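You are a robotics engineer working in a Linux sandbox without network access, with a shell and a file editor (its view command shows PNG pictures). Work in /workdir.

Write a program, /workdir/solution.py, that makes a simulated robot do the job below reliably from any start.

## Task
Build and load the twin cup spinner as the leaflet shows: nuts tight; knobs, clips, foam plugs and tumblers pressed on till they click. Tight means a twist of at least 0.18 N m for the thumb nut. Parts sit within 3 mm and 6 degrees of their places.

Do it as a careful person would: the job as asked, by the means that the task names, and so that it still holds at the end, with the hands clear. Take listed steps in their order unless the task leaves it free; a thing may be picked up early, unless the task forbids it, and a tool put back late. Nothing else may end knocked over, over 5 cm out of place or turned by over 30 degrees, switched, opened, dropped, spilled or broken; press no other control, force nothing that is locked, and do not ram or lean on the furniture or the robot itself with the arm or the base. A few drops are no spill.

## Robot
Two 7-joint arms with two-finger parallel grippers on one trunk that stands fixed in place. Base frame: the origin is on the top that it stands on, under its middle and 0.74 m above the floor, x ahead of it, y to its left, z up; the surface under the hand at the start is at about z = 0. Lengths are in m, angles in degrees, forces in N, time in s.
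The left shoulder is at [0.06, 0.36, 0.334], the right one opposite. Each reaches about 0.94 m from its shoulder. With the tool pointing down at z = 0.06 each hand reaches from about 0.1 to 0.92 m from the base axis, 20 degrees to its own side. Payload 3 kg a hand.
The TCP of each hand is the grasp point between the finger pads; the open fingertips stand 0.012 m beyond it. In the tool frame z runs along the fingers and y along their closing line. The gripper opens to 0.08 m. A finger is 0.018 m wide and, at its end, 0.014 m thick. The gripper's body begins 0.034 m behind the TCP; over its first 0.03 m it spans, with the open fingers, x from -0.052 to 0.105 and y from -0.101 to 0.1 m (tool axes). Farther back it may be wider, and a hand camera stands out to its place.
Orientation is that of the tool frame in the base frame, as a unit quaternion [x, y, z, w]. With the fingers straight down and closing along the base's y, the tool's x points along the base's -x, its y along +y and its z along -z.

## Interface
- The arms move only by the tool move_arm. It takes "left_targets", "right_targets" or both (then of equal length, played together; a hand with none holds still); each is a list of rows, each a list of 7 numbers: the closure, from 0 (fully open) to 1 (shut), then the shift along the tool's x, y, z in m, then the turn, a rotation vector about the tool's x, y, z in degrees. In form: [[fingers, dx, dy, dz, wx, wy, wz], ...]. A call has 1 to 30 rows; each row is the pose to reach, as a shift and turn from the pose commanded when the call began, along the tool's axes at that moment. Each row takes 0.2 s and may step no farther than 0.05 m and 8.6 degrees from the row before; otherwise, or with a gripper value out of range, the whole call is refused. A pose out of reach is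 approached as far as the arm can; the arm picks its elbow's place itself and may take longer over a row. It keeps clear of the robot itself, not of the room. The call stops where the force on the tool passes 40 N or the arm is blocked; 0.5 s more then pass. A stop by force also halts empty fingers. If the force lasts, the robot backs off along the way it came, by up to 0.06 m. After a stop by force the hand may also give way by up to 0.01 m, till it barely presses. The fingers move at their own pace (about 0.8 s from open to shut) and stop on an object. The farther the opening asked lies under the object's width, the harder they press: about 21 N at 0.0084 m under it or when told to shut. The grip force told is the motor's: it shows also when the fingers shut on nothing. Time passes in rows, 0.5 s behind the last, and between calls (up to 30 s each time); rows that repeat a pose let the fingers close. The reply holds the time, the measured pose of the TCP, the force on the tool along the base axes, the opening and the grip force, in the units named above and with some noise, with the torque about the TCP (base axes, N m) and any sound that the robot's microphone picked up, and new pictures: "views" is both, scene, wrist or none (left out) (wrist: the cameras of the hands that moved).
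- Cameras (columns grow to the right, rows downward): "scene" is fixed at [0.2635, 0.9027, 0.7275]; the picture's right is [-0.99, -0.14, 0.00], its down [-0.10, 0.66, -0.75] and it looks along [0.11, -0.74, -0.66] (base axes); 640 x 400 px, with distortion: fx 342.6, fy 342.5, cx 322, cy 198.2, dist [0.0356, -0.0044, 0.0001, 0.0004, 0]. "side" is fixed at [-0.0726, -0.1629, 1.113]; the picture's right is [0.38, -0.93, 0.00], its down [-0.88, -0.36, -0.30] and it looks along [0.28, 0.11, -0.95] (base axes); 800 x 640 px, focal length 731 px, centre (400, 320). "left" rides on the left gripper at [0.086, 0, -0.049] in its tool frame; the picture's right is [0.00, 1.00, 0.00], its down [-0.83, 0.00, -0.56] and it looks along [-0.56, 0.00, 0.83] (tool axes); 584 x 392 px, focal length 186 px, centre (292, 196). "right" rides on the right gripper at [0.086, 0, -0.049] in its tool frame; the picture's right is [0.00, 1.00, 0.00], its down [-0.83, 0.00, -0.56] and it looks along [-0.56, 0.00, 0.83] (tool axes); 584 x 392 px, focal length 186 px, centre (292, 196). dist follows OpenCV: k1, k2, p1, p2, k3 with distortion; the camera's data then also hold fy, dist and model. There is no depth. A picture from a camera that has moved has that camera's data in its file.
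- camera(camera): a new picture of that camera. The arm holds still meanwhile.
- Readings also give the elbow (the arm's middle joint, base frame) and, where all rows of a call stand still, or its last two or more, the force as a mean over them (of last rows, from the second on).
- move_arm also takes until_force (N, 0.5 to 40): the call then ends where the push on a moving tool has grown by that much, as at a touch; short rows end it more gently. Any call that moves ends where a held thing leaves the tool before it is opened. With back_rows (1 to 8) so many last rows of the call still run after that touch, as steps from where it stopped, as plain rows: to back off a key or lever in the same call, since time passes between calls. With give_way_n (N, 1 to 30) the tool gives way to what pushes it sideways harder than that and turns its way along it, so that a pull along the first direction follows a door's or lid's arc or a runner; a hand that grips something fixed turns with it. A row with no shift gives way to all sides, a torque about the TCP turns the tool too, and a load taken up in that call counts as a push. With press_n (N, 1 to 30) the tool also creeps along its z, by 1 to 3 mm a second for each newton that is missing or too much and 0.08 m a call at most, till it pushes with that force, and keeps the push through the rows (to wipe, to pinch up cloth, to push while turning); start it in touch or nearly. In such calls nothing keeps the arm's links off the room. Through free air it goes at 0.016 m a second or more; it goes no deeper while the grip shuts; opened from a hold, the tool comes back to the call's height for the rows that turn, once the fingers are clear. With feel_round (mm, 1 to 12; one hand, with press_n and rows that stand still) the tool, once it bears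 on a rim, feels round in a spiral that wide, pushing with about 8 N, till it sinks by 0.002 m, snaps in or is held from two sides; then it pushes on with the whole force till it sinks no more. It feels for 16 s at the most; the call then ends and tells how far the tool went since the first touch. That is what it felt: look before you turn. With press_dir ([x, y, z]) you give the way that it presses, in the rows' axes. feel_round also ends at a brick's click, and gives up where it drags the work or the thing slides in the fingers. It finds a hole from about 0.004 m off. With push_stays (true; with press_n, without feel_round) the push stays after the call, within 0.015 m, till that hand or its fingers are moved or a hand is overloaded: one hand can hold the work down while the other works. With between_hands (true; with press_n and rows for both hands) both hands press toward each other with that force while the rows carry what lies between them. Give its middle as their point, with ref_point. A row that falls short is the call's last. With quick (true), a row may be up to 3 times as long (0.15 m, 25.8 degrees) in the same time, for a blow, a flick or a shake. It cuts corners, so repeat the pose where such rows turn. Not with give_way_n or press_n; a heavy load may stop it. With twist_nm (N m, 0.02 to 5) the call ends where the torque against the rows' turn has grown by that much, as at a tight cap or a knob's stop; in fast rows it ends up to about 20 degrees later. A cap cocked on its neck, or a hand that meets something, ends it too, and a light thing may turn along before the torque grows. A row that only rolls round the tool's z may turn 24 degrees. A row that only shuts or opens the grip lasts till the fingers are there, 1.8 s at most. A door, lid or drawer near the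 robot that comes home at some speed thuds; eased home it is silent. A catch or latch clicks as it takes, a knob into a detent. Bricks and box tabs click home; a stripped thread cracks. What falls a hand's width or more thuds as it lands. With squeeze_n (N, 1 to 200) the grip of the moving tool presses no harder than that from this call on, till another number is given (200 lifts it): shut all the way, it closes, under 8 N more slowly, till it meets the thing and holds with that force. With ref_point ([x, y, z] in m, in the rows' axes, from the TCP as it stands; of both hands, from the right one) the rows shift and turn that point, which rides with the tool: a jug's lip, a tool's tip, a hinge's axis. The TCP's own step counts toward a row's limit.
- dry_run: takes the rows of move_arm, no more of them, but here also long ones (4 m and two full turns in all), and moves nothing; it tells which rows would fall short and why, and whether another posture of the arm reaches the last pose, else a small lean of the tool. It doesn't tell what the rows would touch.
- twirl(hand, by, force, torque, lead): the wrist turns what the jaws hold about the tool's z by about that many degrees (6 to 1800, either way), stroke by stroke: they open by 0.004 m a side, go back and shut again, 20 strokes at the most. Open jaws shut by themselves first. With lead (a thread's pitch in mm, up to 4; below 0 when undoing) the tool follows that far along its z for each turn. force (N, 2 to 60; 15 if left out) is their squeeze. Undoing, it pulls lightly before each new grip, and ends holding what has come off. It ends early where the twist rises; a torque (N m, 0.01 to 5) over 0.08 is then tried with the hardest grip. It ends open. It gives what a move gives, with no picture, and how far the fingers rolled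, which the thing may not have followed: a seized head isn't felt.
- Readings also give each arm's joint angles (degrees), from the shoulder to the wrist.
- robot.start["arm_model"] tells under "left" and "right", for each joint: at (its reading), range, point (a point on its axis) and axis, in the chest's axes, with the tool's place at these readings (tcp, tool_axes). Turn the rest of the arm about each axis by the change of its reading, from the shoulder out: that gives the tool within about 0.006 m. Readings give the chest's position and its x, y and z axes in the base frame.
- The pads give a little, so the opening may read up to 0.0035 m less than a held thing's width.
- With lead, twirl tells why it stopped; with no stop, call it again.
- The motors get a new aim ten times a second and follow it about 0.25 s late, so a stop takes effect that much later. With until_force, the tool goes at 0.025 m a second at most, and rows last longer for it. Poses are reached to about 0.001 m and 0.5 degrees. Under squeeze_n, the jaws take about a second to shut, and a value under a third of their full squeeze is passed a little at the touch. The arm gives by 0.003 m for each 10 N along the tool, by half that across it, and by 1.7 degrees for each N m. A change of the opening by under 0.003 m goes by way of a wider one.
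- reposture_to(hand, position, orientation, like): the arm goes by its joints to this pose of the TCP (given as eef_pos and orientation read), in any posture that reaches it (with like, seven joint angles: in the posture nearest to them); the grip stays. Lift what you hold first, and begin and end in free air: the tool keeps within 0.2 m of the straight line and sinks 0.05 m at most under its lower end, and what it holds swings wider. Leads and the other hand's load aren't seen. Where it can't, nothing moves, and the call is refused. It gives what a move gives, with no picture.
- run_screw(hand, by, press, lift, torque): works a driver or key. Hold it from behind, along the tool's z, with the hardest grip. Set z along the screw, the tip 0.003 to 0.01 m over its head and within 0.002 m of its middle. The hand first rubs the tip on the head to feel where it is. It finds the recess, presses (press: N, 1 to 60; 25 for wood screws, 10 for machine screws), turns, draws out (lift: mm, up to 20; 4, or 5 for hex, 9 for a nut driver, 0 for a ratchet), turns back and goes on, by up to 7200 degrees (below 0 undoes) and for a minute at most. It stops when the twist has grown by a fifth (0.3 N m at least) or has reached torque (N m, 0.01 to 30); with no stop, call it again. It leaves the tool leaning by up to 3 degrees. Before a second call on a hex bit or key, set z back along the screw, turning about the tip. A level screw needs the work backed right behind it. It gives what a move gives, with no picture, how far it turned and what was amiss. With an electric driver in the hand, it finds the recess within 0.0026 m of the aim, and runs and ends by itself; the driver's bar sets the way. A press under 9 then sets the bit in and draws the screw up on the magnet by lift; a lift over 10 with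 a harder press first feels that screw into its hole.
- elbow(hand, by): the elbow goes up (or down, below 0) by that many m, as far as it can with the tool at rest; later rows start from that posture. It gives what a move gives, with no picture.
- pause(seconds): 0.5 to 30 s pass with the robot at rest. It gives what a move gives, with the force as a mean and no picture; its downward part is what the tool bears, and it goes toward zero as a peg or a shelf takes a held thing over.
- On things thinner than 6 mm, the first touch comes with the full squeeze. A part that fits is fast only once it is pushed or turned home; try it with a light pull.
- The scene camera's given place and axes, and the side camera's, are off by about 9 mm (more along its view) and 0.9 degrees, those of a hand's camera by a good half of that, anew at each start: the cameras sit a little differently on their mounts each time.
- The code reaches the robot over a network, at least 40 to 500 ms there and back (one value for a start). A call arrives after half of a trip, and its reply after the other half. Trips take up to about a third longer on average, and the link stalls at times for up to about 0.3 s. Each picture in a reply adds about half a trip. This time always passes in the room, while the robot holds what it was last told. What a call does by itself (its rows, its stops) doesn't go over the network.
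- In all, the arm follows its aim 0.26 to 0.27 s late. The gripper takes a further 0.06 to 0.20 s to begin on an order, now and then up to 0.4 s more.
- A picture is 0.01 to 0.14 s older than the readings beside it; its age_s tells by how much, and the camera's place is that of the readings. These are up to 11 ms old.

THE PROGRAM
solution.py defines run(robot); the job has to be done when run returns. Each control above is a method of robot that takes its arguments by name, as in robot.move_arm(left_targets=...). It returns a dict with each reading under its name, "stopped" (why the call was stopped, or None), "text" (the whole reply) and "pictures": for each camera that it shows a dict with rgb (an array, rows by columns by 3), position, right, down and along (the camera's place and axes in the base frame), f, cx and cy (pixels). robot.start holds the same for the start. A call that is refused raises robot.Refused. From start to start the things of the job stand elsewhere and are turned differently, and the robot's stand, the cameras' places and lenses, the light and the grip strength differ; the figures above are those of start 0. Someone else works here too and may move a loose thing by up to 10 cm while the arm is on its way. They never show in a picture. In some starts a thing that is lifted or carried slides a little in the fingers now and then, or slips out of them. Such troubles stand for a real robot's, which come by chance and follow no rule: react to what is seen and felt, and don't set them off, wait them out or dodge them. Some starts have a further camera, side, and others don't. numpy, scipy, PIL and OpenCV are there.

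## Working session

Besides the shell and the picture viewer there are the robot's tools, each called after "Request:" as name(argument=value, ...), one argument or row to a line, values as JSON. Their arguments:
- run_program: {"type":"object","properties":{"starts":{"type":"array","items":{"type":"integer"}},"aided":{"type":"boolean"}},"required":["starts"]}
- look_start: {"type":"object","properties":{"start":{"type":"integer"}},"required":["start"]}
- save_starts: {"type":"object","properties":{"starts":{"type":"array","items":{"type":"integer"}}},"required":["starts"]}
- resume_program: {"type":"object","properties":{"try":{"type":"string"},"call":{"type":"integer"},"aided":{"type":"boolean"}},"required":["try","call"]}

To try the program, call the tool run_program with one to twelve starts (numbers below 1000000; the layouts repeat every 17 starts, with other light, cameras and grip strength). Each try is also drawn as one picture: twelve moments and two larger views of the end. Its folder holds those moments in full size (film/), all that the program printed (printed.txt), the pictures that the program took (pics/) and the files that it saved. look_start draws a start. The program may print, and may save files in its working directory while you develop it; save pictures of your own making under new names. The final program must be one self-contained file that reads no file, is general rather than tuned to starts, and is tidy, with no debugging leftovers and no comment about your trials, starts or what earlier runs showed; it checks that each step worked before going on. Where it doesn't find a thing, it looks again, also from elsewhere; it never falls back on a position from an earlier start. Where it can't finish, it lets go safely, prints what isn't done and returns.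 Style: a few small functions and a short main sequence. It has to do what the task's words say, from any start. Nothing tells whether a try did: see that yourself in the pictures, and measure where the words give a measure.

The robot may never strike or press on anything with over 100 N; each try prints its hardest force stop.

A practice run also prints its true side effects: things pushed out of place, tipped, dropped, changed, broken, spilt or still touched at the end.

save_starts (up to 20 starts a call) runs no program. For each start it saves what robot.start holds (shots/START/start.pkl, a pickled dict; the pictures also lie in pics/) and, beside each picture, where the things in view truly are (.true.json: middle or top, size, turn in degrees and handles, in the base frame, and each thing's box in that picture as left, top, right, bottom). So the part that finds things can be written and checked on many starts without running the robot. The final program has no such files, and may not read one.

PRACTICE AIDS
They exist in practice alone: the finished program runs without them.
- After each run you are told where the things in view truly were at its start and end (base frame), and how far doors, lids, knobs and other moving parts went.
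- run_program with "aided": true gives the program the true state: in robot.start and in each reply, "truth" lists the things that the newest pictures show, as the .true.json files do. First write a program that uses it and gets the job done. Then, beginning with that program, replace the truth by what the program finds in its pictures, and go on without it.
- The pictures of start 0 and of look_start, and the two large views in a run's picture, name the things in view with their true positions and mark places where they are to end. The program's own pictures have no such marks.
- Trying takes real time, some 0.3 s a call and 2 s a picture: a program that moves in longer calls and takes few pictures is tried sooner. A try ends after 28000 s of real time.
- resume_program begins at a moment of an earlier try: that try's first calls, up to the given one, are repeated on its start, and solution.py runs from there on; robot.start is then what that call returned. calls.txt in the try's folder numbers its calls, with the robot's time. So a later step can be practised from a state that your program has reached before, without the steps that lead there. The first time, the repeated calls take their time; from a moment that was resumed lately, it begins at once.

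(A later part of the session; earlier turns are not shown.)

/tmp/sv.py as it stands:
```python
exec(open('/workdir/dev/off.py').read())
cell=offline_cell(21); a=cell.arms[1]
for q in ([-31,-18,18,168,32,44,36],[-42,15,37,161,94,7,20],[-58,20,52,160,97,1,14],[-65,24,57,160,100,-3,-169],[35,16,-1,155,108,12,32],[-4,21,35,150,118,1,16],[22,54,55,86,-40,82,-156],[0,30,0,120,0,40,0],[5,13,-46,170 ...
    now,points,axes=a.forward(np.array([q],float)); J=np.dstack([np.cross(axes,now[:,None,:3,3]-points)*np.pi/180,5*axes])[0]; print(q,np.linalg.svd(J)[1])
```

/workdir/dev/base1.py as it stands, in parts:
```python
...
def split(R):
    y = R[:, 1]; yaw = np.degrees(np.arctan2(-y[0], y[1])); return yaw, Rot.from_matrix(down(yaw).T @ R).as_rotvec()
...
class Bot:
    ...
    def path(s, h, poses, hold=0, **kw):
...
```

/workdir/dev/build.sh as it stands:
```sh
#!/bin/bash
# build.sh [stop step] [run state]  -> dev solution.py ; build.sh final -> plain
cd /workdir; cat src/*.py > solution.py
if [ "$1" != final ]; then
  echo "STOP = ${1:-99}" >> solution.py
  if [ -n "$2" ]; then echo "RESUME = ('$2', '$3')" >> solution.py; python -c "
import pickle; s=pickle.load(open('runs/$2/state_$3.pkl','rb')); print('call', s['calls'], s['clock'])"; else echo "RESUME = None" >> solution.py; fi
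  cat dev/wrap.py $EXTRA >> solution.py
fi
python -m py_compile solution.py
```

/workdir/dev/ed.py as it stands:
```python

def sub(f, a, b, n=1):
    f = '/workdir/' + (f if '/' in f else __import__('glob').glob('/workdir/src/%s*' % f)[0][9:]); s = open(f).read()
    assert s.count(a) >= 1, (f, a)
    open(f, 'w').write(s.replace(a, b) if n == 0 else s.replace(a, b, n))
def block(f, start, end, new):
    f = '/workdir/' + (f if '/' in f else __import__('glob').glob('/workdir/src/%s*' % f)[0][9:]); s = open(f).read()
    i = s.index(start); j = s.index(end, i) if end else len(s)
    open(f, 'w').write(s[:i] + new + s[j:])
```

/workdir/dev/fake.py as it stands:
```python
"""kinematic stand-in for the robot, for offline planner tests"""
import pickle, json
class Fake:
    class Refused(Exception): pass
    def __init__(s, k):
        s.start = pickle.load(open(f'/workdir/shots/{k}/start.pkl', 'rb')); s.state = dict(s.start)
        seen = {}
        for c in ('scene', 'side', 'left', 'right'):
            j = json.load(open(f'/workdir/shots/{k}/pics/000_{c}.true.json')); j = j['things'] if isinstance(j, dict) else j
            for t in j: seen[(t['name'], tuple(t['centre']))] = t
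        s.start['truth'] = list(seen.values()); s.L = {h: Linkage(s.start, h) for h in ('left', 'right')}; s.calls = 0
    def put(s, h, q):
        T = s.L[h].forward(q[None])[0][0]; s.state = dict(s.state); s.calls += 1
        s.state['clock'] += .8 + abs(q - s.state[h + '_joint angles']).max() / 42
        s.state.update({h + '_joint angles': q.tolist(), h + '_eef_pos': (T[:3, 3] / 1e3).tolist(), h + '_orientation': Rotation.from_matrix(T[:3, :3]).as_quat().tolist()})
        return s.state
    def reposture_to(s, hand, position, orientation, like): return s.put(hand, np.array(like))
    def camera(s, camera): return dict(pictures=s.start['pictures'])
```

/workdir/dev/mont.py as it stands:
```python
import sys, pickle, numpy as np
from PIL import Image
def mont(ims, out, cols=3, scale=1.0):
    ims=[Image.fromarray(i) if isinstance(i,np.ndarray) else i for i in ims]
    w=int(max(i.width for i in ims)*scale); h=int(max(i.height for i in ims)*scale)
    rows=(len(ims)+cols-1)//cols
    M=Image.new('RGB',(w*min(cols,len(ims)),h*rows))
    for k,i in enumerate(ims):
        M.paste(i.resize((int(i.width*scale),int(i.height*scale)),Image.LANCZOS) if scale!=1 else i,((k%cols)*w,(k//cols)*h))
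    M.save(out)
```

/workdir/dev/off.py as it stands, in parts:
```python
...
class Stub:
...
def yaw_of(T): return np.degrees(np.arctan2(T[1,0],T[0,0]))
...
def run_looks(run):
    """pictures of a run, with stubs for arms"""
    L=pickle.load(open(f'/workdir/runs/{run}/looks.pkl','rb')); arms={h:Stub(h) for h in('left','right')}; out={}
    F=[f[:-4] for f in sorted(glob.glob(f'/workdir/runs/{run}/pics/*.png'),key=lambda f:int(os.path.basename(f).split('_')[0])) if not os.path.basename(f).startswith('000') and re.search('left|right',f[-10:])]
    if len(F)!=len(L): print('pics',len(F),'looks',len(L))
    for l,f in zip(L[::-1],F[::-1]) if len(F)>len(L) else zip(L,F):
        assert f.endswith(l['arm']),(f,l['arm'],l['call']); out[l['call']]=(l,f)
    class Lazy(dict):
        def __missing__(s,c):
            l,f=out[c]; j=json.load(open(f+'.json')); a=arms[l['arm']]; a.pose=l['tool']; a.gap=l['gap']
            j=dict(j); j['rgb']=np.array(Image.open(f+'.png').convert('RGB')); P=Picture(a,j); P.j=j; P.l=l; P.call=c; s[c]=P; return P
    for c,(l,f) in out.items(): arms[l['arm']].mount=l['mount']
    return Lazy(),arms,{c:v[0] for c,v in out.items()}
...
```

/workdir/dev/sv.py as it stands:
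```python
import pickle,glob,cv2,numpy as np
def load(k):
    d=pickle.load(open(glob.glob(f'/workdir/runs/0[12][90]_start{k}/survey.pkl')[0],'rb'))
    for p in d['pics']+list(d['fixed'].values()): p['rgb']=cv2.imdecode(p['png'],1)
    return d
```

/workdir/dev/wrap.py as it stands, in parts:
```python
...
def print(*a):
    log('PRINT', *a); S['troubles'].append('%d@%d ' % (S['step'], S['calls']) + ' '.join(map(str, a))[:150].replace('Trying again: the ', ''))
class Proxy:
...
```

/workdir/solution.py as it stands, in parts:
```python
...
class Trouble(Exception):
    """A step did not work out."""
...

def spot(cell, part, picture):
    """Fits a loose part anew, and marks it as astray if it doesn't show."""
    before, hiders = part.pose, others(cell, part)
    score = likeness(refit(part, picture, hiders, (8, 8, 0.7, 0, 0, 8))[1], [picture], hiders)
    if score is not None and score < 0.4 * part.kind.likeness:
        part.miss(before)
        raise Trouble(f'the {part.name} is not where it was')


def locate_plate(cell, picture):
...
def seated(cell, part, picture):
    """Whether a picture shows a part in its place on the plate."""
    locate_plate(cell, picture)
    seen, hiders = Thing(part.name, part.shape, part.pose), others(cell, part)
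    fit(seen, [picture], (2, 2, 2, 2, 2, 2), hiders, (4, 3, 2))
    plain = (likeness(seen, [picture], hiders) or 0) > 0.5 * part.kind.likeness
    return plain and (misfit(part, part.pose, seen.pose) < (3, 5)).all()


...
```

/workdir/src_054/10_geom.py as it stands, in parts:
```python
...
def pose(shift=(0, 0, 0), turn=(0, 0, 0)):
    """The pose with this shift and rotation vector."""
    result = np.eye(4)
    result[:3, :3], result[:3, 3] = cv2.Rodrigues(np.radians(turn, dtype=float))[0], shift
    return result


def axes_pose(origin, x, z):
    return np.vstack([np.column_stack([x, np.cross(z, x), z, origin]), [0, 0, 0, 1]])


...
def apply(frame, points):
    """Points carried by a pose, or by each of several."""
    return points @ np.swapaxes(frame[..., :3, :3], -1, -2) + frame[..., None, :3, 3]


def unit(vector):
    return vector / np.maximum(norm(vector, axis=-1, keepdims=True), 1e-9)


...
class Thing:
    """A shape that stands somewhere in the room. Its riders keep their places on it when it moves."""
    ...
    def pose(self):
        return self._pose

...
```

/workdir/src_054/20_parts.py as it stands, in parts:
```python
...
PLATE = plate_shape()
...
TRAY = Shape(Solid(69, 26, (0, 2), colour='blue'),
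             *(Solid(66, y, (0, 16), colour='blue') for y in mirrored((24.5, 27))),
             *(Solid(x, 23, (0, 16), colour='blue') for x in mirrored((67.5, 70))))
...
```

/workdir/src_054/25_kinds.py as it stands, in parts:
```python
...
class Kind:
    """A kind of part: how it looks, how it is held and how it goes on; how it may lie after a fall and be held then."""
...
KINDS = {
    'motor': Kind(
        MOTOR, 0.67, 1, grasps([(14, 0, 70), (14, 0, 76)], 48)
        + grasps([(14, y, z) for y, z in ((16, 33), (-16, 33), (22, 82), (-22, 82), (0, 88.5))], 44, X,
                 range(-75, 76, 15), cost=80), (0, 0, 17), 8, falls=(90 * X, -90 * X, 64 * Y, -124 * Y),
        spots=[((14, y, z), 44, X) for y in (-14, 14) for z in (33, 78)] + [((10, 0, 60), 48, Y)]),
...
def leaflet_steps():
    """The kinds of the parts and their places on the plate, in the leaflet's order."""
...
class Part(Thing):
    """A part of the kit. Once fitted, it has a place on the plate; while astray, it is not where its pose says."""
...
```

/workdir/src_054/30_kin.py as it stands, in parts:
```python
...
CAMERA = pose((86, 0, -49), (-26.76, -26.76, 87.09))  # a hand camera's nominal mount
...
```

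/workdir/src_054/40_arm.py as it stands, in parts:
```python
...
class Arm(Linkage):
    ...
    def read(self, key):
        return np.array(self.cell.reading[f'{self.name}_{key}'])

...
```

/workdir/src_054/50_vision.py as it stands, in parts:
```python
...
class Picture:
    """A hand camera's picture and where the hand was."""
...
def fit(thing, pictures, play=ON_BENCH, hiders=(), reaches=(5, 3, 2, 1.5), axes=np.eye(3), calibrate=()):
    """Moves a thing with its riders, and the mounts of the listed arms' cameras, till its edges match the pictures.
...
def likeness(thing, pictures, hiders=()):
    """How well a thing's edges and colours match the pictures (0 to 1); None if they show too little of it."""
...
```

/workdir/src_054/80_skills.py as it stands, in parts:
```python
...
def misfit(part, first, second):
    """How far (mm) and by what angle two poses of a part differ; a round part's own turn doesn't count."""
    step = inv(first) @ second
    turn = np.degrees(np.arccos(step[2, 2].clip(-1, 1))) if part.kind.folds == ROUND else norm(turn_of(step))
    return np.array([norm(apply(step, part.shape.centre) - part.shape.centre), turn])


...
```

View /workdir/runs/054_start146/film.png

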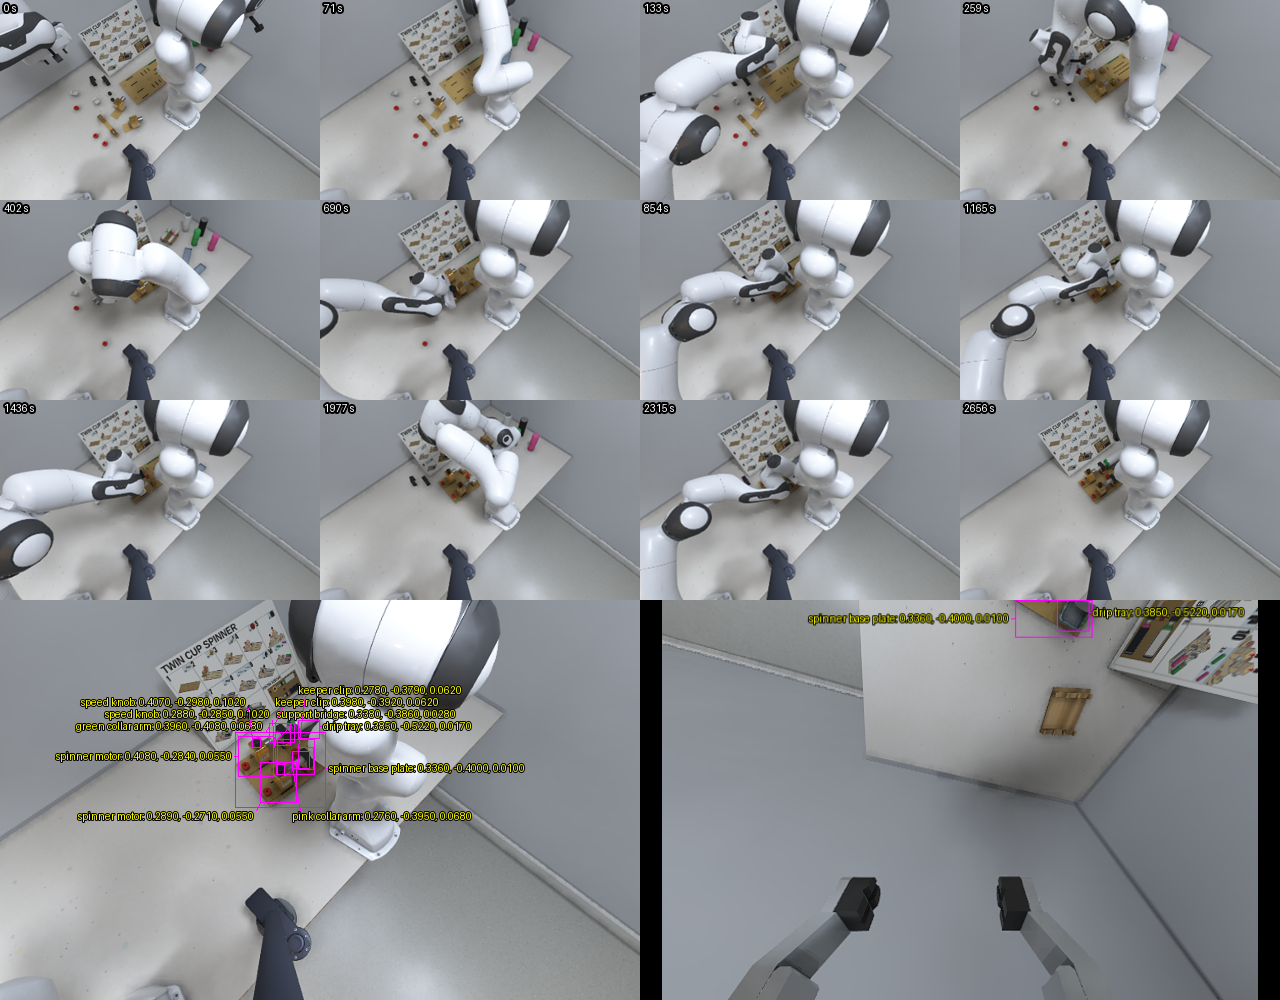

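```bash
cd /workdir; cat > /tmp/m.py <<'E'
import sys,glob,cv2,numpy as np
run,out=sys.argv[1:3]; ims=[]
for n in sys.argv[3:]:
    f=glob.glob('runs/%s/pics/%03d_*.png'%(run,int(n)))[0]; im=cv2.imread(f)[40:360,132:452]
    im=(255*(im/255.)**.7).astype('u1'); cv2.putText(im,n,(4,16),0,.55,(0,255,255),2); ims.append(im)
while len(ims)%5: ims.append(0*ims[0])
cv2.imwrite(out,np.vstack([np.hstack(ims[i:i+5]) for i in range(0,len(ims),5)]))
E
python /tmp/m.py 054_start146 /tmp/a.png 1025 1028 1031 1034 1037 1039 1041 1050 1052 1055 1058 1060 1062 1071 1075 1077 1080 1083 1085 1087
python /tmp/m.py 054_start146 /tmp/b.png 932 936 938 941 944 946 948 970 972 974 988 990 992 1000 1002 1005 1008 1010 1012
```

```text
(no output)
```

View /tmp/b.png

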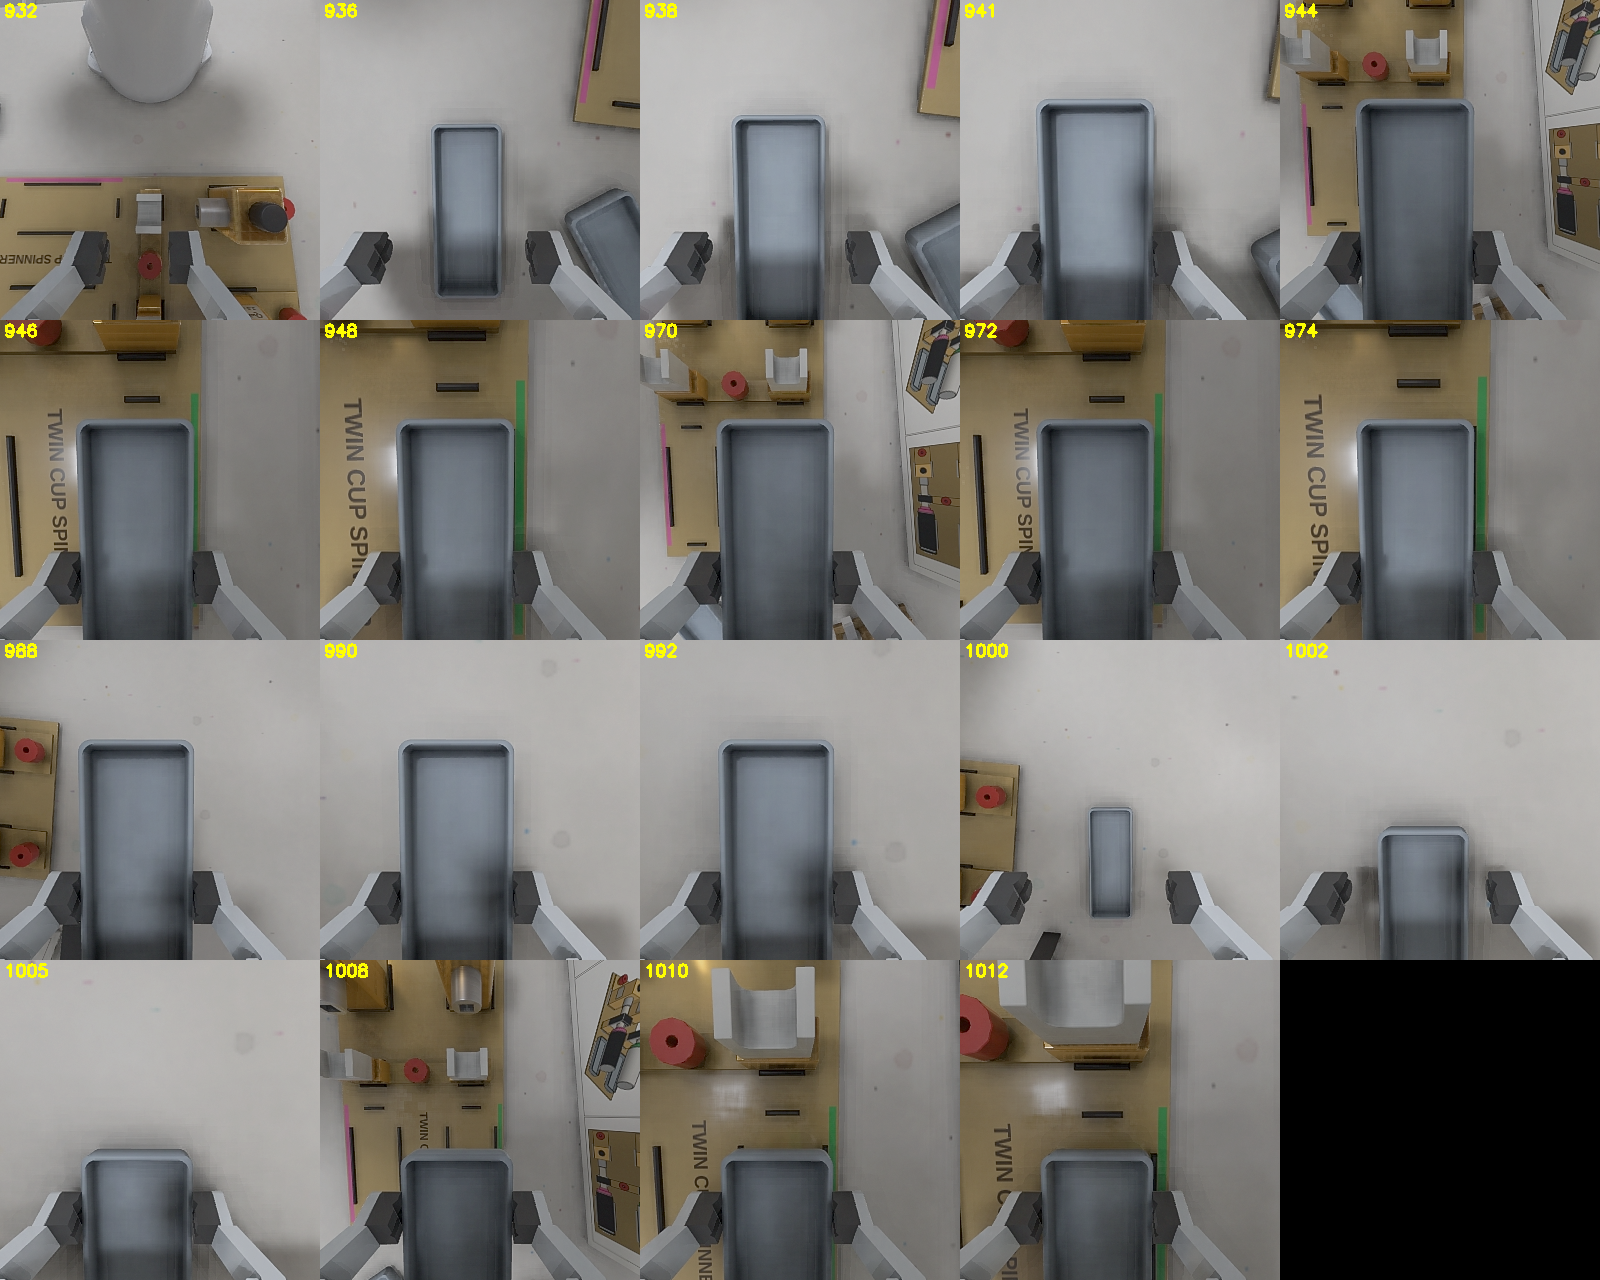

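View /tmp/a.png

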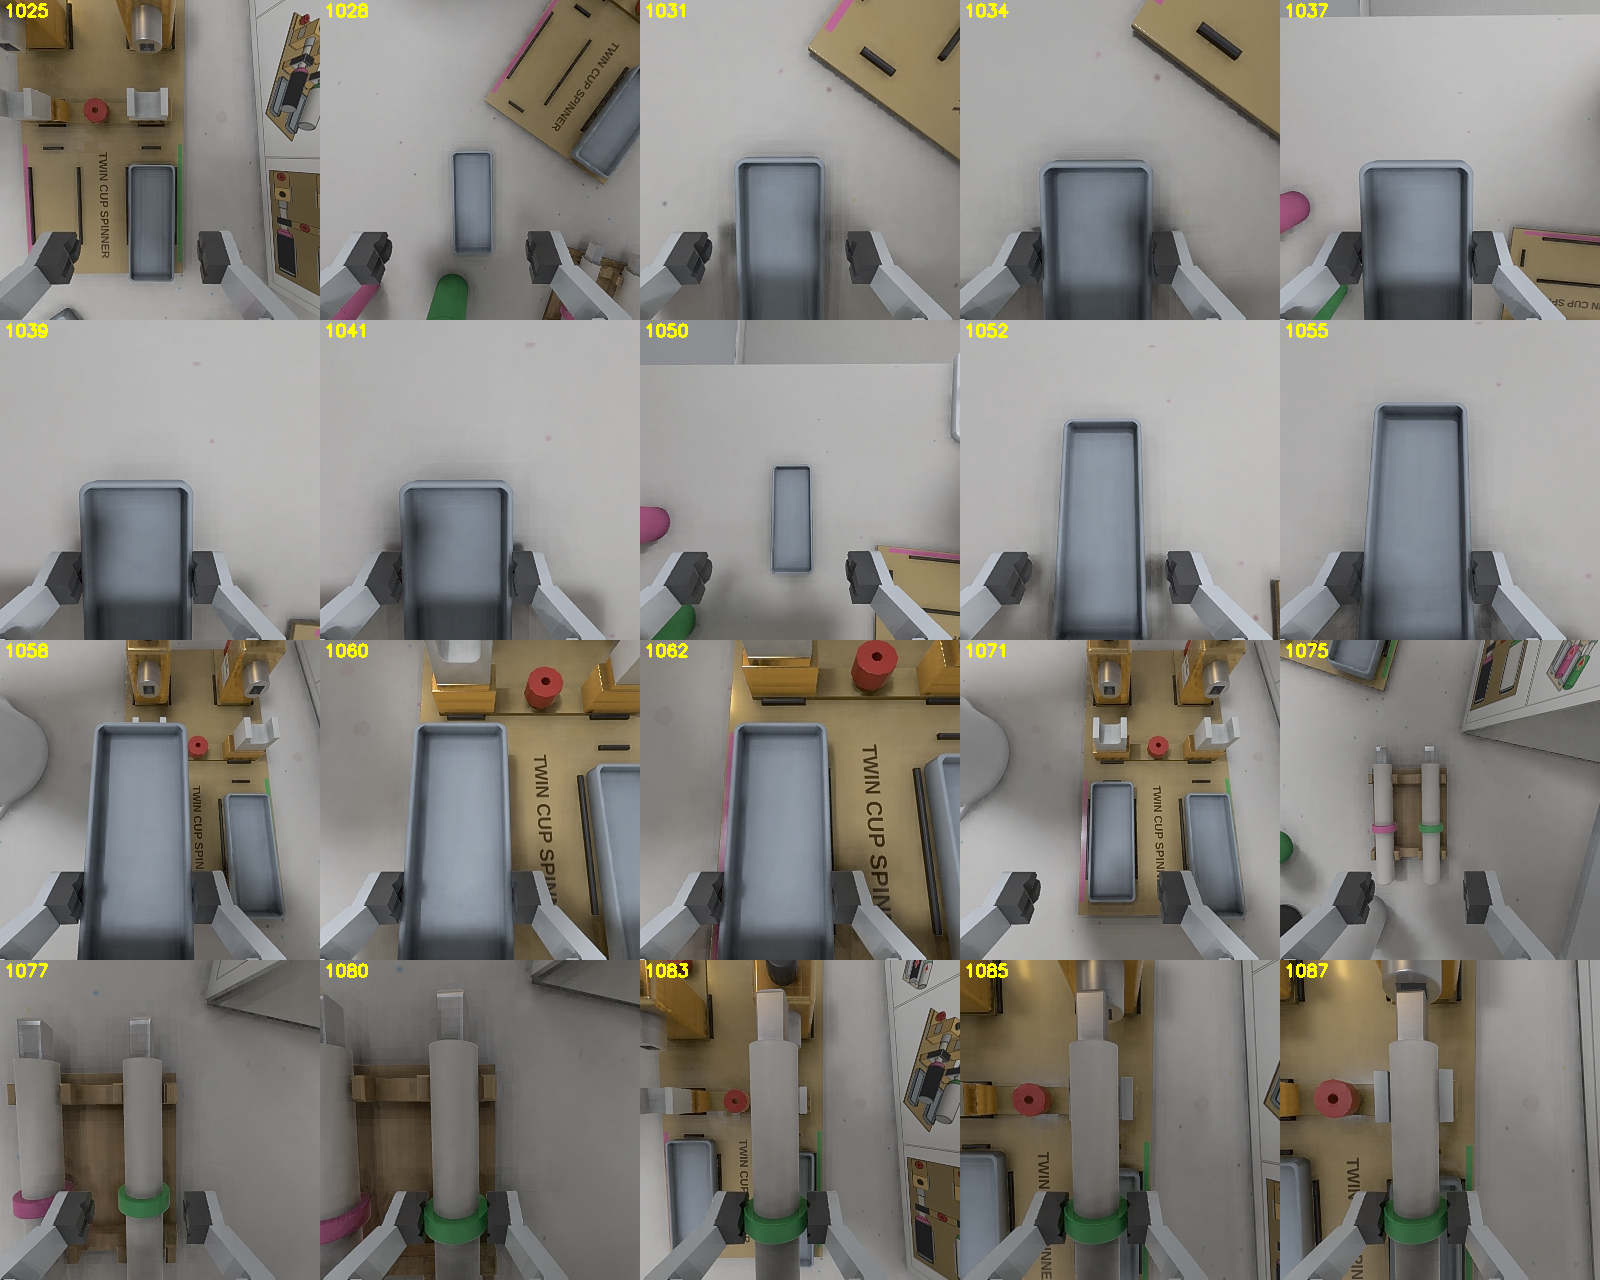

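```bash
cd /workdir; export OMP_NUM_THREADS=1; cat runs/054_start146/pics/936_right.json; echo; cat > /tmp/rp.py <<'E'
exec(open('/workdir/dev/off.py').read())
import json
ARM={h:Stub(h) for h in('left','right')}
def pic(n,gap=70,run='054_start146'):
    f=glob.glob('/workdir/runs/%s/pics/%03d_*.png'%(run,n))[0]; j=json.load(open(f[:-3]+'json')); j=j.get('camera',j); a=ARM['left' if 'left' in f else 'right']
    j['rgb']=cv2.imread(f)[...,::-1].copy(); a.gap=gap
    a.pose=axes_pose(1000*np.array(j['position']),unit(np.array(j['right'])),unit(np.array(j['along'])))@inv(CAMERA); return Picture(a,j)
plate=Thing('plate',PLATE,pose((336,-400,0),-96*Z)); plate.kind=Kind(PLATE,0.65,1,[],0*Z,0)
for n,pl in leaflet_steps()[:10]:
    p=Part(n); p.place=pose(-6.7*Z*(n=='nut'))@pl; plate.riders.append(p)
plate.pose=plate.pose
f=fit(plate,[pic(1025,61),pic(1071,61),pic(932,31),pic(1028,70)],(1,1,0,0,0,1),plate.riders,(10,7,5,3,2,1.5,1.5),calibrate=[ARM['right']])
E
cat > /tmp/r1.py <<'E'
exec(open('/tmp/rp.py').read())
print(f,plate.pose[:3,3],yaw_of(plate.pose),(inv(CAMERA)@ARM['right'].mount)[:3,3])
T=pose((132,-653,0),-89*Z)
for n in (936,938,941): print(n,'tcp in true start tray',apply(inv(T),pic(n).tool[:3,3])[0])
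for n in (944,948,974,1012,1062): print(n,'tcp in plate',apply(inv(plate.pose),pic(n).tool[:3,3])[0])
def scan(n,T,gap=70):
    P=pic(n,gap); o=[]
    for s in range(-30,31,6):
        t=Thing('t',TRAY,T@pose(s*X)); f=fit(t,[P],(8,8,.7,0,0,8),(),(5,3,2,1.5)); o.append('%d>%.0f %.2f/%.2f'%(s,(inv(T)@t.pose)[0,3],f,likeness(t,[P]) or 0))
    print(n,' | '.join(o))
scan(936,T); scan(938,T); scan(1025,plate.pose@pose((100,60,7)),61); scan(1071,plate.pose@pose((100,-60,7)),61)
E
python /tmp/r1.py
```

```text
{"position": [0.1304, -0.6015, 0.1626], "right": [0.9999, 0.0106, 0.0022], "down": [0.0104, -0.9974, 0.0722], "along": [0.0029, -0.0722, -0.9974], "f": 185.6, "cx": 292.0, "cy": 196.0, "age_s": 0.041}
0.5556172973253908 [ 339.64 -403.99    0.  ] -96.49697130891226 [ 8.29 -1.12  4.15]
936 tcp in true start tray [-1.57 -0.85 77.15]
938 tcp in true start tray [-0.11  1.5  42.36]
941 tcp in true start tray [ 3.99 -0.52 20.9 ]
944 tcp in plate [120.57  57.88 157.82]
948 tcp in plate [119.62  58.32  34.42]
974 tcp in plate [120.95  57.79  33.9 ]
1012 tcp in plate [70.45 55.76 36.19]
1062 tcp in plate [120.85 -61.93  36.1 ]
936 -30>-34 0.36/0.46 | -24>-22 0.35/0.50 | -18>-17 0.34/0.55 | -12>-10 0.44/0.68 | -6>-9 0.51/0.69 | 0>1 0.55/0.90 | 6>5 0.80/0.82 | 12>7 0.56/0.84 | 18>16 0.54/0.59 | 24>26 0.38/0.39 | 30>32 0.39/0.38
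938 -30>-26 0.50/0.41 | -24>-22 0.52/0.44 | -18>-17 0.57/0.49 | -12>-10 0.66/0.54 | -6>-6 0.67/0.53 | 0>1 0.82/0.77 | 6>7 0.82/0.77 | 12>12 0.70/0.63 | 18>17 0.75/0.66 | 24>24 0.62/0.45 | 30>32 0.59/0.47
1025 -30>-30 0.63/0.45 | -24>-23 0.63/0.49 | -18>-17 0.63/0.51 | -12>-13 0.66/0.59 | -6>-6 0.59/0.49 | 0>-2 0.59/0.50 | 6>11 0.76/0.74 | 12>11 0.76/0.74 | 18>18 0.70/0.82 | 24>21 0.76/0.80 | 30>28 0.65/0.60
1071 -30>-30 0.60/0.57 | -24>-24 0.60/0.60 | -18>-24 0.60/0.60 | -12>-10 0.60/0.65 | -6>-4 0.71/0.84 | 0>1 0.74/0.85 | 6>3 0.80/0.87 | 12>14 0.63/0.63 | 18>20 0.65/0.62 | 24>20 0.65/0.62 | 30>30 0.55/0.46
```

```bash
cd /workdir; export OMP_NUM_THREADS=1; cat > /tmp/r2.py <<'E'
exec(open('/workdir/dev/off.py').read())
import json
SH_=np.arange(-30,31,2.)
def scores(t,P,h): return np.array([likeness(Thing('t',TRAY,t.pose@pose(s*X)),[P],h) or 0 for s in SH_])
for run in sorted(glob.glob('/workdir/runs/050_*')+glob.glob('/workdir/runs/040_start[67]*'))[int(sys.argv[1])::2]:
    o=[]
    for L in pickle.load(open(run+'/looks.pkl','rb')):
        if L['load']: continue
        things=[Thing(p[0],KINDS[p[0]].shape,p[1]) for p in L['parts'] if p[1] is not None and not p[3]]
        if sum(p[2] for p in L['parts']) not in (10,11,12): continue
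        for t in things:
            if t.name!='tray' or norm((t.centre-L['tool'][:3,3])[:2])>35 or L['gap']<58: continue
            fs=sorted(glob.glob(run+'/pics/*_%s.json'%L['arm']),key=lambda f:abs(int(os.path.basename(f).split('_')[0])-L['call']-20))[:60]
            c=(L['tool']@CAMERA)[:3,3]; f=min(fs,key=lambda f:round(norm(1000*np.array(json.load(open(f))['position'])-c)/.7)); j=json.load(open(f))
            j['rgb']=cv2.imread(glob.glob(f[:-4]+'*g')[0])[...,::-1].copy(); a=Stub(L['arm']); a.mount,a.gap,a.pose=L['mount'],L['gap'],L['tool']; P=Picture(a,j)
            h=[x for x in things if x is not t]; T0=t.pose; fit(t,[P],(8,8,.7,0,0,8),h,(3,2,1.5)); s=scores(t,P,h)
            near=s[abs(SH_)<=2].max(); g=lambda c:s.max()-s[abs(SH_-c)<=2].max()
            o.append('%s z%d b%d %.2f +%.2f (%.2f %.2f|%.2f %.2f)'%('S' if T0[2,3]>5 else 'l',L['tool'][2,3],SH_[s.argmax()],s.max(),s.max()-near,g(-8),g(8),g(-16),g(16)))
    print(run[-8:],' ; '.join(o).replace('0.','.'),flush=True)
E
timeout 60 python /tmp/r2.py 0 > /tmp/o0 2>&1 & timeout 60 python /tmp/r2.py 1 2>&1; wait; cat /tmp/o0
```

```text
_start69 
Traceback (most recent call last):
  File "/tmp/r2.py", line 14, in <module>
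    c=(L['tool']@CAMERA)[:3,3]; f=min(fs,key=lambda f:round(norm(1000*np.array(json.load(open(f))['position'])-c)/.7)); j=json.load(open(f))
                                  ~~~^^^^^^^^^^^^^^^^^^^^^^^^^^^^^^^^^^^^^^^^^^^^^^^^^^^^^^^^^^^^^^^^^^^^^^^^^^^^^^^^^
ValueError: min() iterable argument is empty
_start68 
_start70 
Traceback (most recent call last):
  File "/tmp/r2.py", line 14, in <module>
    c=(L['tool']@CAMERA)[:3,3]; f=min(fs,key=lambda f:round(norm(1000*np.array(json.load(open(f))['position'])-c)/.7)); j=json.load(open(f))
                                  ~~~^^^^^^^^^^^^^^^^^^^^^^^^^^^^^^^^^^^^^^^^^^^^^^^^^^^^^^^^^^^^^^^^^^^^^^^^^^^^^^^^^
ValueError: min() iterable argument is empty
```

```bash
cd /workdir; for r in runs/0[3-5]*; do n=$(ls $r/pics 2>/dev/null | wc -l); [ $n -gt 100 ] && echo -n "$r:$n:$(ls $r/looks.pkl 2>/dev/null | wc -l) "; done; echo; ls runs/050_start119 | head -8; df -h /workdir | tail -1; for s in 147 140 139; do echo $s; ls runs/054_start$s/pics | grep png | sed 's/.png//g; s/_right/r/g; s/_left/l/g' | sort -n | head -22 | tr '\n' ' '; done
```

```text
runs/051_start3:148:1 runs/052_start133:570:1 runs/054_start139:496:0 runs/054_start140:428:0 runs/054_start146:478:0 runs/054_start147:492:0 
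calls.txt
film.png
log.txt
looks.pkl
printed.txt
solution.py
state_00.pkl
state_01.pkl
/dev/vda        252G  2.4G   79G   3% /
147
000_scene 000_side 000l 000r 003l 008r 011r 017l 021l 024l 029r 031r 035r 038r 040r 042r 045r 047r 051r 053r 055r 058r 140
000_scene 000_side 000l 000r 005l 010r 013r 020l 022l 024l 032r 035r 039r 041r 044r 046r 048r 051r 054r 057r 059r 061r 139
000_scene 000_side 000l 000r 003l 008r 011r 017l 022l 026l 031r 034r 038r 040r 043r 045r 047r 050r 054r 056r 058r 061r 
```

```bash
cd /workdir; export OMP_NUM_THREADS=1; head -7 /tmp/rp.py > /tmp/rq.py; cat >> /tmp/rq.py <<'E'
R={146:((325,-402,-95),(336,-400,-96),[(132,-653,-89),(270,-707,-60)]),147:((364,-222,-76),(337,-230,-78),[(198,-534,-86),(339,-522,-117)]),
140:((349,-422,-98),(338,-422,-95.6),[(161,-728,-55),(285,-732,-99)]),139:((371,-203,-98),(356,-203,-94),[(262,-502,-96),(356,-533,-94)])}
mk=lambda v:pose((*v[:2],0),v[2]*Z)
def cases(s):
    run='054_start%d'%s; ns=sorted(int(os.path.basename(f).split('_')[0]) for f in glob.glob('/workdir/runs/%s/pics/*.png'%run))[4:]
    for a in ARM.values(): a.mount=CAMERA
    plate=Thing('plate',PLATE,mk(R[s][0])); fit(plate,[pic(n,80,run) for n in ns[3:9]],(8,8,0,0,0,4),reaches=(10,7,5,3,2,1.5,1.5),calibrate=list(ARM.values()))
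    for n in ns[20:]:
        j=json.load(open(glob.glob('/workdir/runs/%s/pics/%03d_*.json'%(run,n))[0])); tcp=(axes_pose(1000*np.array(j['position']),np.array(j['right']),np.array(j['along']))@inv(CAMERA))[:3,3]
        for T in [mk(v) for v in R[s][2]]+[mk(R[s][1])@pose((100,y,7)) for y in (60,-60)]:
            l=apply(inv(T),tcp)[0]
            if abs(l[0])<30 and abs(l[1])<6 and l[2]>(60 if T[2,3] else 35): yield n,pic(n,65,run),T
E
cat > /tmp/r2.py <<'E'
exec(open('/tmp/rq.py').read())
SH_=np.arange(-30,31,2.)
for s in eval(sys.argv[1]):
    for n,P,T in cases(s):
        t=Thing('tray',TRAY,T); fit(t,[P],(8,8,.7,0,0,8),(),(3,2,1.5)); t0=time.time()
        sc=np.array([likeness(Thing('t',TRAY,t.pose@pose(x*X)),[P]) or 0 for x in SH_]); g=lambda c:sc.max()-sc[abs(SH_-c)<=2].max()
        print(s,n,'S' if T[2,3] else 'l','z%d fit %.1f best %d %.2f gain %.2f | 6: %.2f %.2f | 10: %.2f %.2f | 16: %.2f %.2f  %.1fs'%(P.tool[2,3],(inv(T)@t.pose)[0,3],SH_[sc.argmax()],sc.max(),g(0),g(-6),g(6),g(-10),g(10),g(-16),g(16),time.time()-t0))
E
timeout 60 python /tmp/r2.py 146,147 > /tmp/o0 2>&1 & timeout 60 python /tmp/r2.py 140,139 2>&1; wait; cat /tmp/o0
```

```text
140 905 l z176 fit 0.5 best -2 0.88 gain 0.00 | 6: 0.01 0.17 | 10: 0.02 0.27 | 16: 0.21 0.34  0.1s
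140 907 l z42 fit 0.2 best 0 0.87 gain 0.00 | 6: 0.09 0.08 | 10: 0.11 0.30 | 16: 0.23 0.34  0.1s
140 913 S z157 fit -1.7 best 8 0.14 gain 0.03 | 6: 0.17 0.00 | 10: 0.18 0.00 | 16: 0.22 0.06  0.0s
140 930 S z156 fit 0.1 best 0 0.86 gain 0.00 | 6: 0.04 0.12 | 10: 0.08 0.19 | 16: 0.29 0.31  0.1s
140 935 l z176 fit -1.2 best 0 0.90 gain 0.00 | 6: 0.05 0.09 | 10: 0.18 0.24 | 16: 0.29 0.39  0.1s
140 937 l z42 fit 0.1 best 0 0.92 gain 0.00 | 6: 0.08 0.20 | 10: 0.08 0.27 | 16: 0.16 0.31  0.1s
140 948 S z157 fit -0.3 best -22 0.06 gain 0.01 | 6: 0.01 0.02 | 10: 0.01 0.02 | 16: 0.01 0.01  0.0s
140 961 S z156 fit 0.2 best 0 0.91 gain 0.00 | 6: 0.06 0.05 | 10: 0.16 0.18 | 16: 0.31 0.23  0.0s
140 1040 S z153 fit -0.2 best 0 0.25 gain 0.00 | 6: 0.06 0.04 | 10: 0.15 0.09 | 16: 0.18 0.10  0.0s
140 1042 S z95 fit 0.6 best -12 0.23 gain 0.03 | 6: 0.03 0.03 | 10: 0.00 0.03 | 16: 0.04 0.05  0.0s
140 1044 S z72 fit -1.1 best 2 0.22 gain 0.00 | 6: 0.03 0.03 | 10: 0.03 0.06 | 16: 0.08 0.03  0.0s
140 1055 S z153 fit 0.0 best 0 0.76 gain 0.00 | 6: 0.07 0.07 | 10: 0.17 0.16 | 16: 0.21 0.18  0.0s
139 741 l z176 fit 1.7 best -2 0.86 gain 0.00 | 6: 0.04 0.13 | 10: 0.05 0.19 | 16: 0.23 0.31  0.0s
139 743 l z41 fit -0.2 best 0 0.87 gain 0.00 | 6: 0.09 0.10 | 10: 0.05 0.22 | 16: 0.20 0.26  0.0s
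139 749 S z157 fit 1.6 best -14 0.20 gain 0.10 | 6: 0.03 0.22 | 10: 0.01 0.20 | 16: 0.00 0.16  0.1s
139 772 S z159 fit -1.4 best 0 0.89 gain 0.00 | 6: 0.13 0.09 | 10: 0.32 0.08 | 16: 0.34 0.25  0.1s
139 776 l z176 fit -0.3 best 0 0.94 gain 0.00 | 6: 0.14 0.07 | 10: 0.29 0.14 | 16: 0.20 0.31  0.0s
139 778 l z44 fit 0.0 best -30 0.00 gain 0.00 | 6: 0.00 0.00 | 10: 0.00 0.00 | 16: 0.00 0.00  0.0s
139 787 l z191 fit -0.5 best -30 0.00 gain 0.00 | 6: 0.00 0.00 | 10: 0.00 0.00 | 16: 0.00 0.00  0.1s
139 828 l z193 fit 0.7 best -30 0.00 gain 0.00 | 6: 0.00 0.00 | 10: 0.00 0.00 | 16: 0.00 0.00  0.1s
139 844 l z193 fit 0.1 best -30 0.00 gain 0.00 | 6: 0.00 0.00 | 10: 0.00 0.00 | 16: 0.00 0.00  0.1s
139 875 l z193 fit -0.4 best -30 0.00 gain 0.00 | 6: 0.00 0.00 | 10: 0.00 0.00 | 16: 0.00 0.00  0.1s
139 950 S z156 fit -2.2 best 8 0.05 gain 0.03 | 6: 0.02 0.00 | 10: 0.02 0.00 | 16: 0.03 0.02  0.0s
139 963 S z155 fit -0.0 best 0 0.96 gain 0.00 | 6: 0.07 0.09 | 10: 0.30 0.15 | 16: 0.30 0.32  0.1s
146 936 l z77 fit -0.0 best 0 0.96 gain 0.00 | 6: 0.10 0.11 | 10: 0.24 0.20 | 16: 0.30 0.34  0.1s
146 938 l z42 fit -0.1 best 0 0.90 gain 0.00 | 6: 0.04 0.09 | 10: 0.23 0.16 | 16: 0.24 0.18  0.1s
146 944 S z157 fit 1.5 best 4 0.13 gain 0.00 | 6: 0.02 0.00 | 10: 0.03 0.02 | 16: 0.06 0.04  0.1s
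146 970 S z157 fit 2.3 best 4 0.24 gain 0.00 | 6: 0.03 0.00 | 10: 0.04 0.05 | 16: 0.07 0.04  0.1s
146 1008 S z157 fit -1.7 best -28 0.07 gain 0.01 | 6: 0.04 0.03 | 10: 0.06 0.06 | 16: 0.05 0.06  0.1s
146 1025 S z155 fit -2.1 best 20 0.91 gain 0.34 | 6: 0.36 0.27 | 10: 0.32 0.09 | 16: 0.41 0.02  0.1s
146 1028 l z176 fit -0.3 best 0 0.88 gain 0.00 | 6: 0.07 0.13 | 10: 0.07 0.19 | 16: 0.21 0.32  0.0s
146 1031 l z44 fit -0.2 best 0 0.89 gain 0.00 | 6: 0.06 0.09 | 10: 0.07 0.16 | 16: 0.14 0.26  0.0s
146 1058 S z157 fit 0.6 best 28 0.14 gain 0.08 | 6: 0.07 0.07 | 10: 0.08 0.08 | 16: 0.09 0.07  0.0s
146 1071 S z157 fit 0.7 best 0 0.96 gain 0.00 | 6: 0.05 0.04 | 10: 0.15 0.22 | 16: 0.32 0.27  0.0s
146 1135 S z153 fit 1.0 best 2 0.17 gain 0.00 | 6: 0.05 0.02 | 10: 0.07 0.06 | 16: 0.07 0.03  0.1s
146 1137 S z94 fit 0.9 best 6 0.36 gain 0.10 | 6: 0.12 0.00 | 10: 0.11 0.02 | 16: 0.16 0.03  0.1s
146 1139 S z71 fit -1.6 best 0 0.37 gain 0.00 | 6: 0.03 0.01 | 10: 0.08 0.01 | 16: 0.19 0.03  0.1s
146 1203 S z153 fit 0.9 best 2 0.12 gain 0.00 | 6: 0.01 0.01 | 10: 0.04 0.03 | 16: 0.04 0.04  0.0s
146 1205 S z95 fit 0.5 best 0 0.45 gain 0.00 | 6: 0.11 0.04 | 10: 0.14 0.01 | 16: 0.18 0.02  0.0s
146 1207 S z72 fit -0.0 best -10 0.35 gain 0.00 | 6: 0.03 0.05 | 10: 0.00 0.03 | 16: 0.14 0.05  0.0s
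147 885 l z176 fit 0.1 best 0 0.92 gain 0.00 | 6: 0.09 0.09 | 10: 0.22 0.24 | 16: 0.31 0.33  0.1s
147 887 l z44 fit 0.6 best 0 0.95 gain 0.00 | 6: 0.05 0.13 | 10: 0.08 0.25 | 16: 0.19 0.32  0.1s
147 893 S z157 fit -0.8 best 30 0.08 gain 0.04 | 6: 0.04 0.03 | 10: 0.04 0.03 | 16: 0.03 0.02  0.0s
147 906 S z158 fit 0.4 best 0 0.96 gain 0.00 | 6: 0.07 0.06 | 10: 0.24 0.25 | 16: 0.30 0.27  0.1s
147 935 l z176 fit 1.9 best 0 0.94 gain 0.00 | 6: 0.05 0.09 | 10: 0.06 0.20 | 16: 0.22 0.10  0.1s
147 937 l z41 fit 0.7 best 0 0.92 gain 0.00 | 6: 0.13 0.08 | 10: 0.21 0.21 | 16: 0.29 0.23  0.1s
147 970 S z156 fit -0.7 best 0 0.02 gain 0.00 | 6: 0.01 0.02 | 10: 0.02 0.02 | 16: 0.04 0.01  0.1s
147 983 S z156 fit 1.2 best 0 0.94 gain 0.00 | 6: 0.08 0.07 | 10: 0.31 0.15 | 16: 0.32 0.27  0.1s
147 1055 S z153 fit 1.4 best 6 0.13 gain 0.04 | 6: 0.04 0.00 | 10: 0.07 0.04 | 16: 0.12 0.05  0.1s
147 1057 S z93 fit 1.4 best -12 0.26 gain 0.03 | 6: 0.05 0.09 | 10: 0.00 0.09 | 16: 0.04 0.13  0.0s
147 1059 S z72 fit -0.7 best -6 0.36 gain 0.07 | 6: 0.00 0.11 | 10: 0.05 0.15 | 16: 0.05 0.18  0.1s
147 1094 S z154 fit 1.6 best 0 0.78 gain 0.00 | 6: 0.06 0.07 | 10: 0.15 0.18 | 16: 0.21 0.20  0.1s
```

```bash
cd /workdir; export OMP_NUM_THREADS=1; python - <<'E'
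exec(open('dev/ed.py').read())
sub('80', '''def spot(cell, part, picture):''', '''def match_ends(thing, picture, hiders):
    """Shifts a tray along its length if it plainly matches better there; its long sides fit at any offset."""
    if thing.shape is TRAY:
        shifts = np.arange(-30, 31)
        trials = [Thing(thing.name, TRAY, thing.pose @ pose(shift * X)) for shift in shifts]
        scores = np.array([likeness(trial, [picture], hiders) or 0 for trial in trials])
        if scores.max() > max(scores[abs(shifts) < 3].max() + 0.03, 0.6):
            thing.pose = trials[scores.argmax()].pose


def spot(cell, part, picture):''')
sub('80', '''        raise Trouble(f'the {part.name} is not where it was')
''', '''        raise Trouble(f'the {part.name} is not where it was')
    match_ends(part, picture, hiders)
''')
sub('80', '''hiders, (4, 3, 2))
''', '''hiders, (4, 3, 2))
    match_ends(seen, picture, hiders)
''')
E
cat > /tmp/r3.py <<'E'
exec(open('/tmp/rq.py').read())
locate_plate=lambda *a:None; others=lambda *a:[]
for s in eval(sys.argv[1]):
    for n,P,T in cases(s):
        if (likeness(Thing('t',TRAY,T),[P]) or 0)<0.48: continue
        p=Part('tray'); o=[]
        for x in (0,-7,7,-20,20):
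            p.pose=T@pose(x*X)
            if T[2,3]: o.append(bool(seated(None,p,P)))
            else: spot(None,p,P); o.append(round(float((inv(T)@p.pose)[0,3]),1))
        print(s,n,o)
E
timeout 40 python /tmp/r3.py 146,147 > /tmp/o0 2>&1 & timeout 40 python /tmp/r3.py 140,139 2>&1; wait; cat /tmp/o0
cat > /tmp/cut.py <<'E'

_getattr = Proxy.__getattr__
def _cut(s, n):
    if time.strftime('%H:%M', time.gmtime()) >= '18:40': builtins.print('CUT OFF at the wall-clock limit'); raise KeyboardInterrupt
    return _getattr(s, n)
Proxy.__getattr__ = _cut
E
dev/build.sh final; cp solution.py final_055.py; EXTRA=/tmp/cut.py dev/build.sh; python -c "import solution; print('imports')"; rm -f log.txt
```

```text
140 905 [0.2, -7.4, -0.9, -8.4, -0.4]
140 907 [0.1, -0.0, -0.1, 0.5, -0.2]
140 930 [True, False, False, False, False]
140 935 [-0.6, -1.3, -1.2, -2.0, -2.3]
140 937 [0.1, -1.4, 2.6, -1.7, -0.9]
140 961 [False, False, False, False, False]
140 1055 [True, False, False, False, False]
139 741 [1.7, -0.2, 1.4, 1.2, 1.0]
139 743 [-0.1, 0.9, 3.4, 0.5, 0.6]
139 772 [True, False, False, False, False]
139 776 [-0.2, -0.4, -0.3, -1.0, -0.6]
139 963 [True, False, False, False, False]
146 936 [-0.0, -0.0, 1.3, -0.1, 0.2]
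146 938 [-0.0, -3.1, 2.9, 0.8, 0.1]
146 1025 [False, False, False, False, True]
146 1028 [-0.2, -0.4, -0.3, -1.0, -0.8]
146 1031 [-0.1, -1.4, -0.5, -0.8, -0.5]
146 1071 [True, False, False, False, False]
147 885 [0.0, 0.1, 0.1, 0.2, -0.6]
147 887 [0.3, -0.0, 3.5, 0.3, 0.5]
147 906 [True, False, True, False, False]
147 935 [1.9, 0.9, 1.9, 1.5, 0.8]
147 937 [0.3, 0.7, 0.5, 0.4, 0.9]
147 983 [True, False, False, False, False]
147 1094 [True, False, False, False, False]
imports
```

```bash
cd /workdir; export OMP_NUM_THREADS=1; cat > /tmp/r4.py <<'E'
exec(open('/tmp/rq.py').read())
for n,P,T in cases(140):
    if n in (930,961):
        p=Part('tray'); t=Thing('t',TRAY,T); fit(t,[P],(2,)*6,(),(4,3,2)); a=misfit(p,T,t.pose),(inv(T)@t.pose)[:3,3]; match_ends(t,P,()); print(n,a,misfit(p,T,t.pose))
E
python /tmp/r4.py
```

```text
930 (array([1.67, 0.46]), array([ 0.88,  0.05, -1.45])) [1.67 0.46]
961 (array([3.12, 0.52]), array([ 0.41, -1.23, -2.81])) [3.12 0.52]
```

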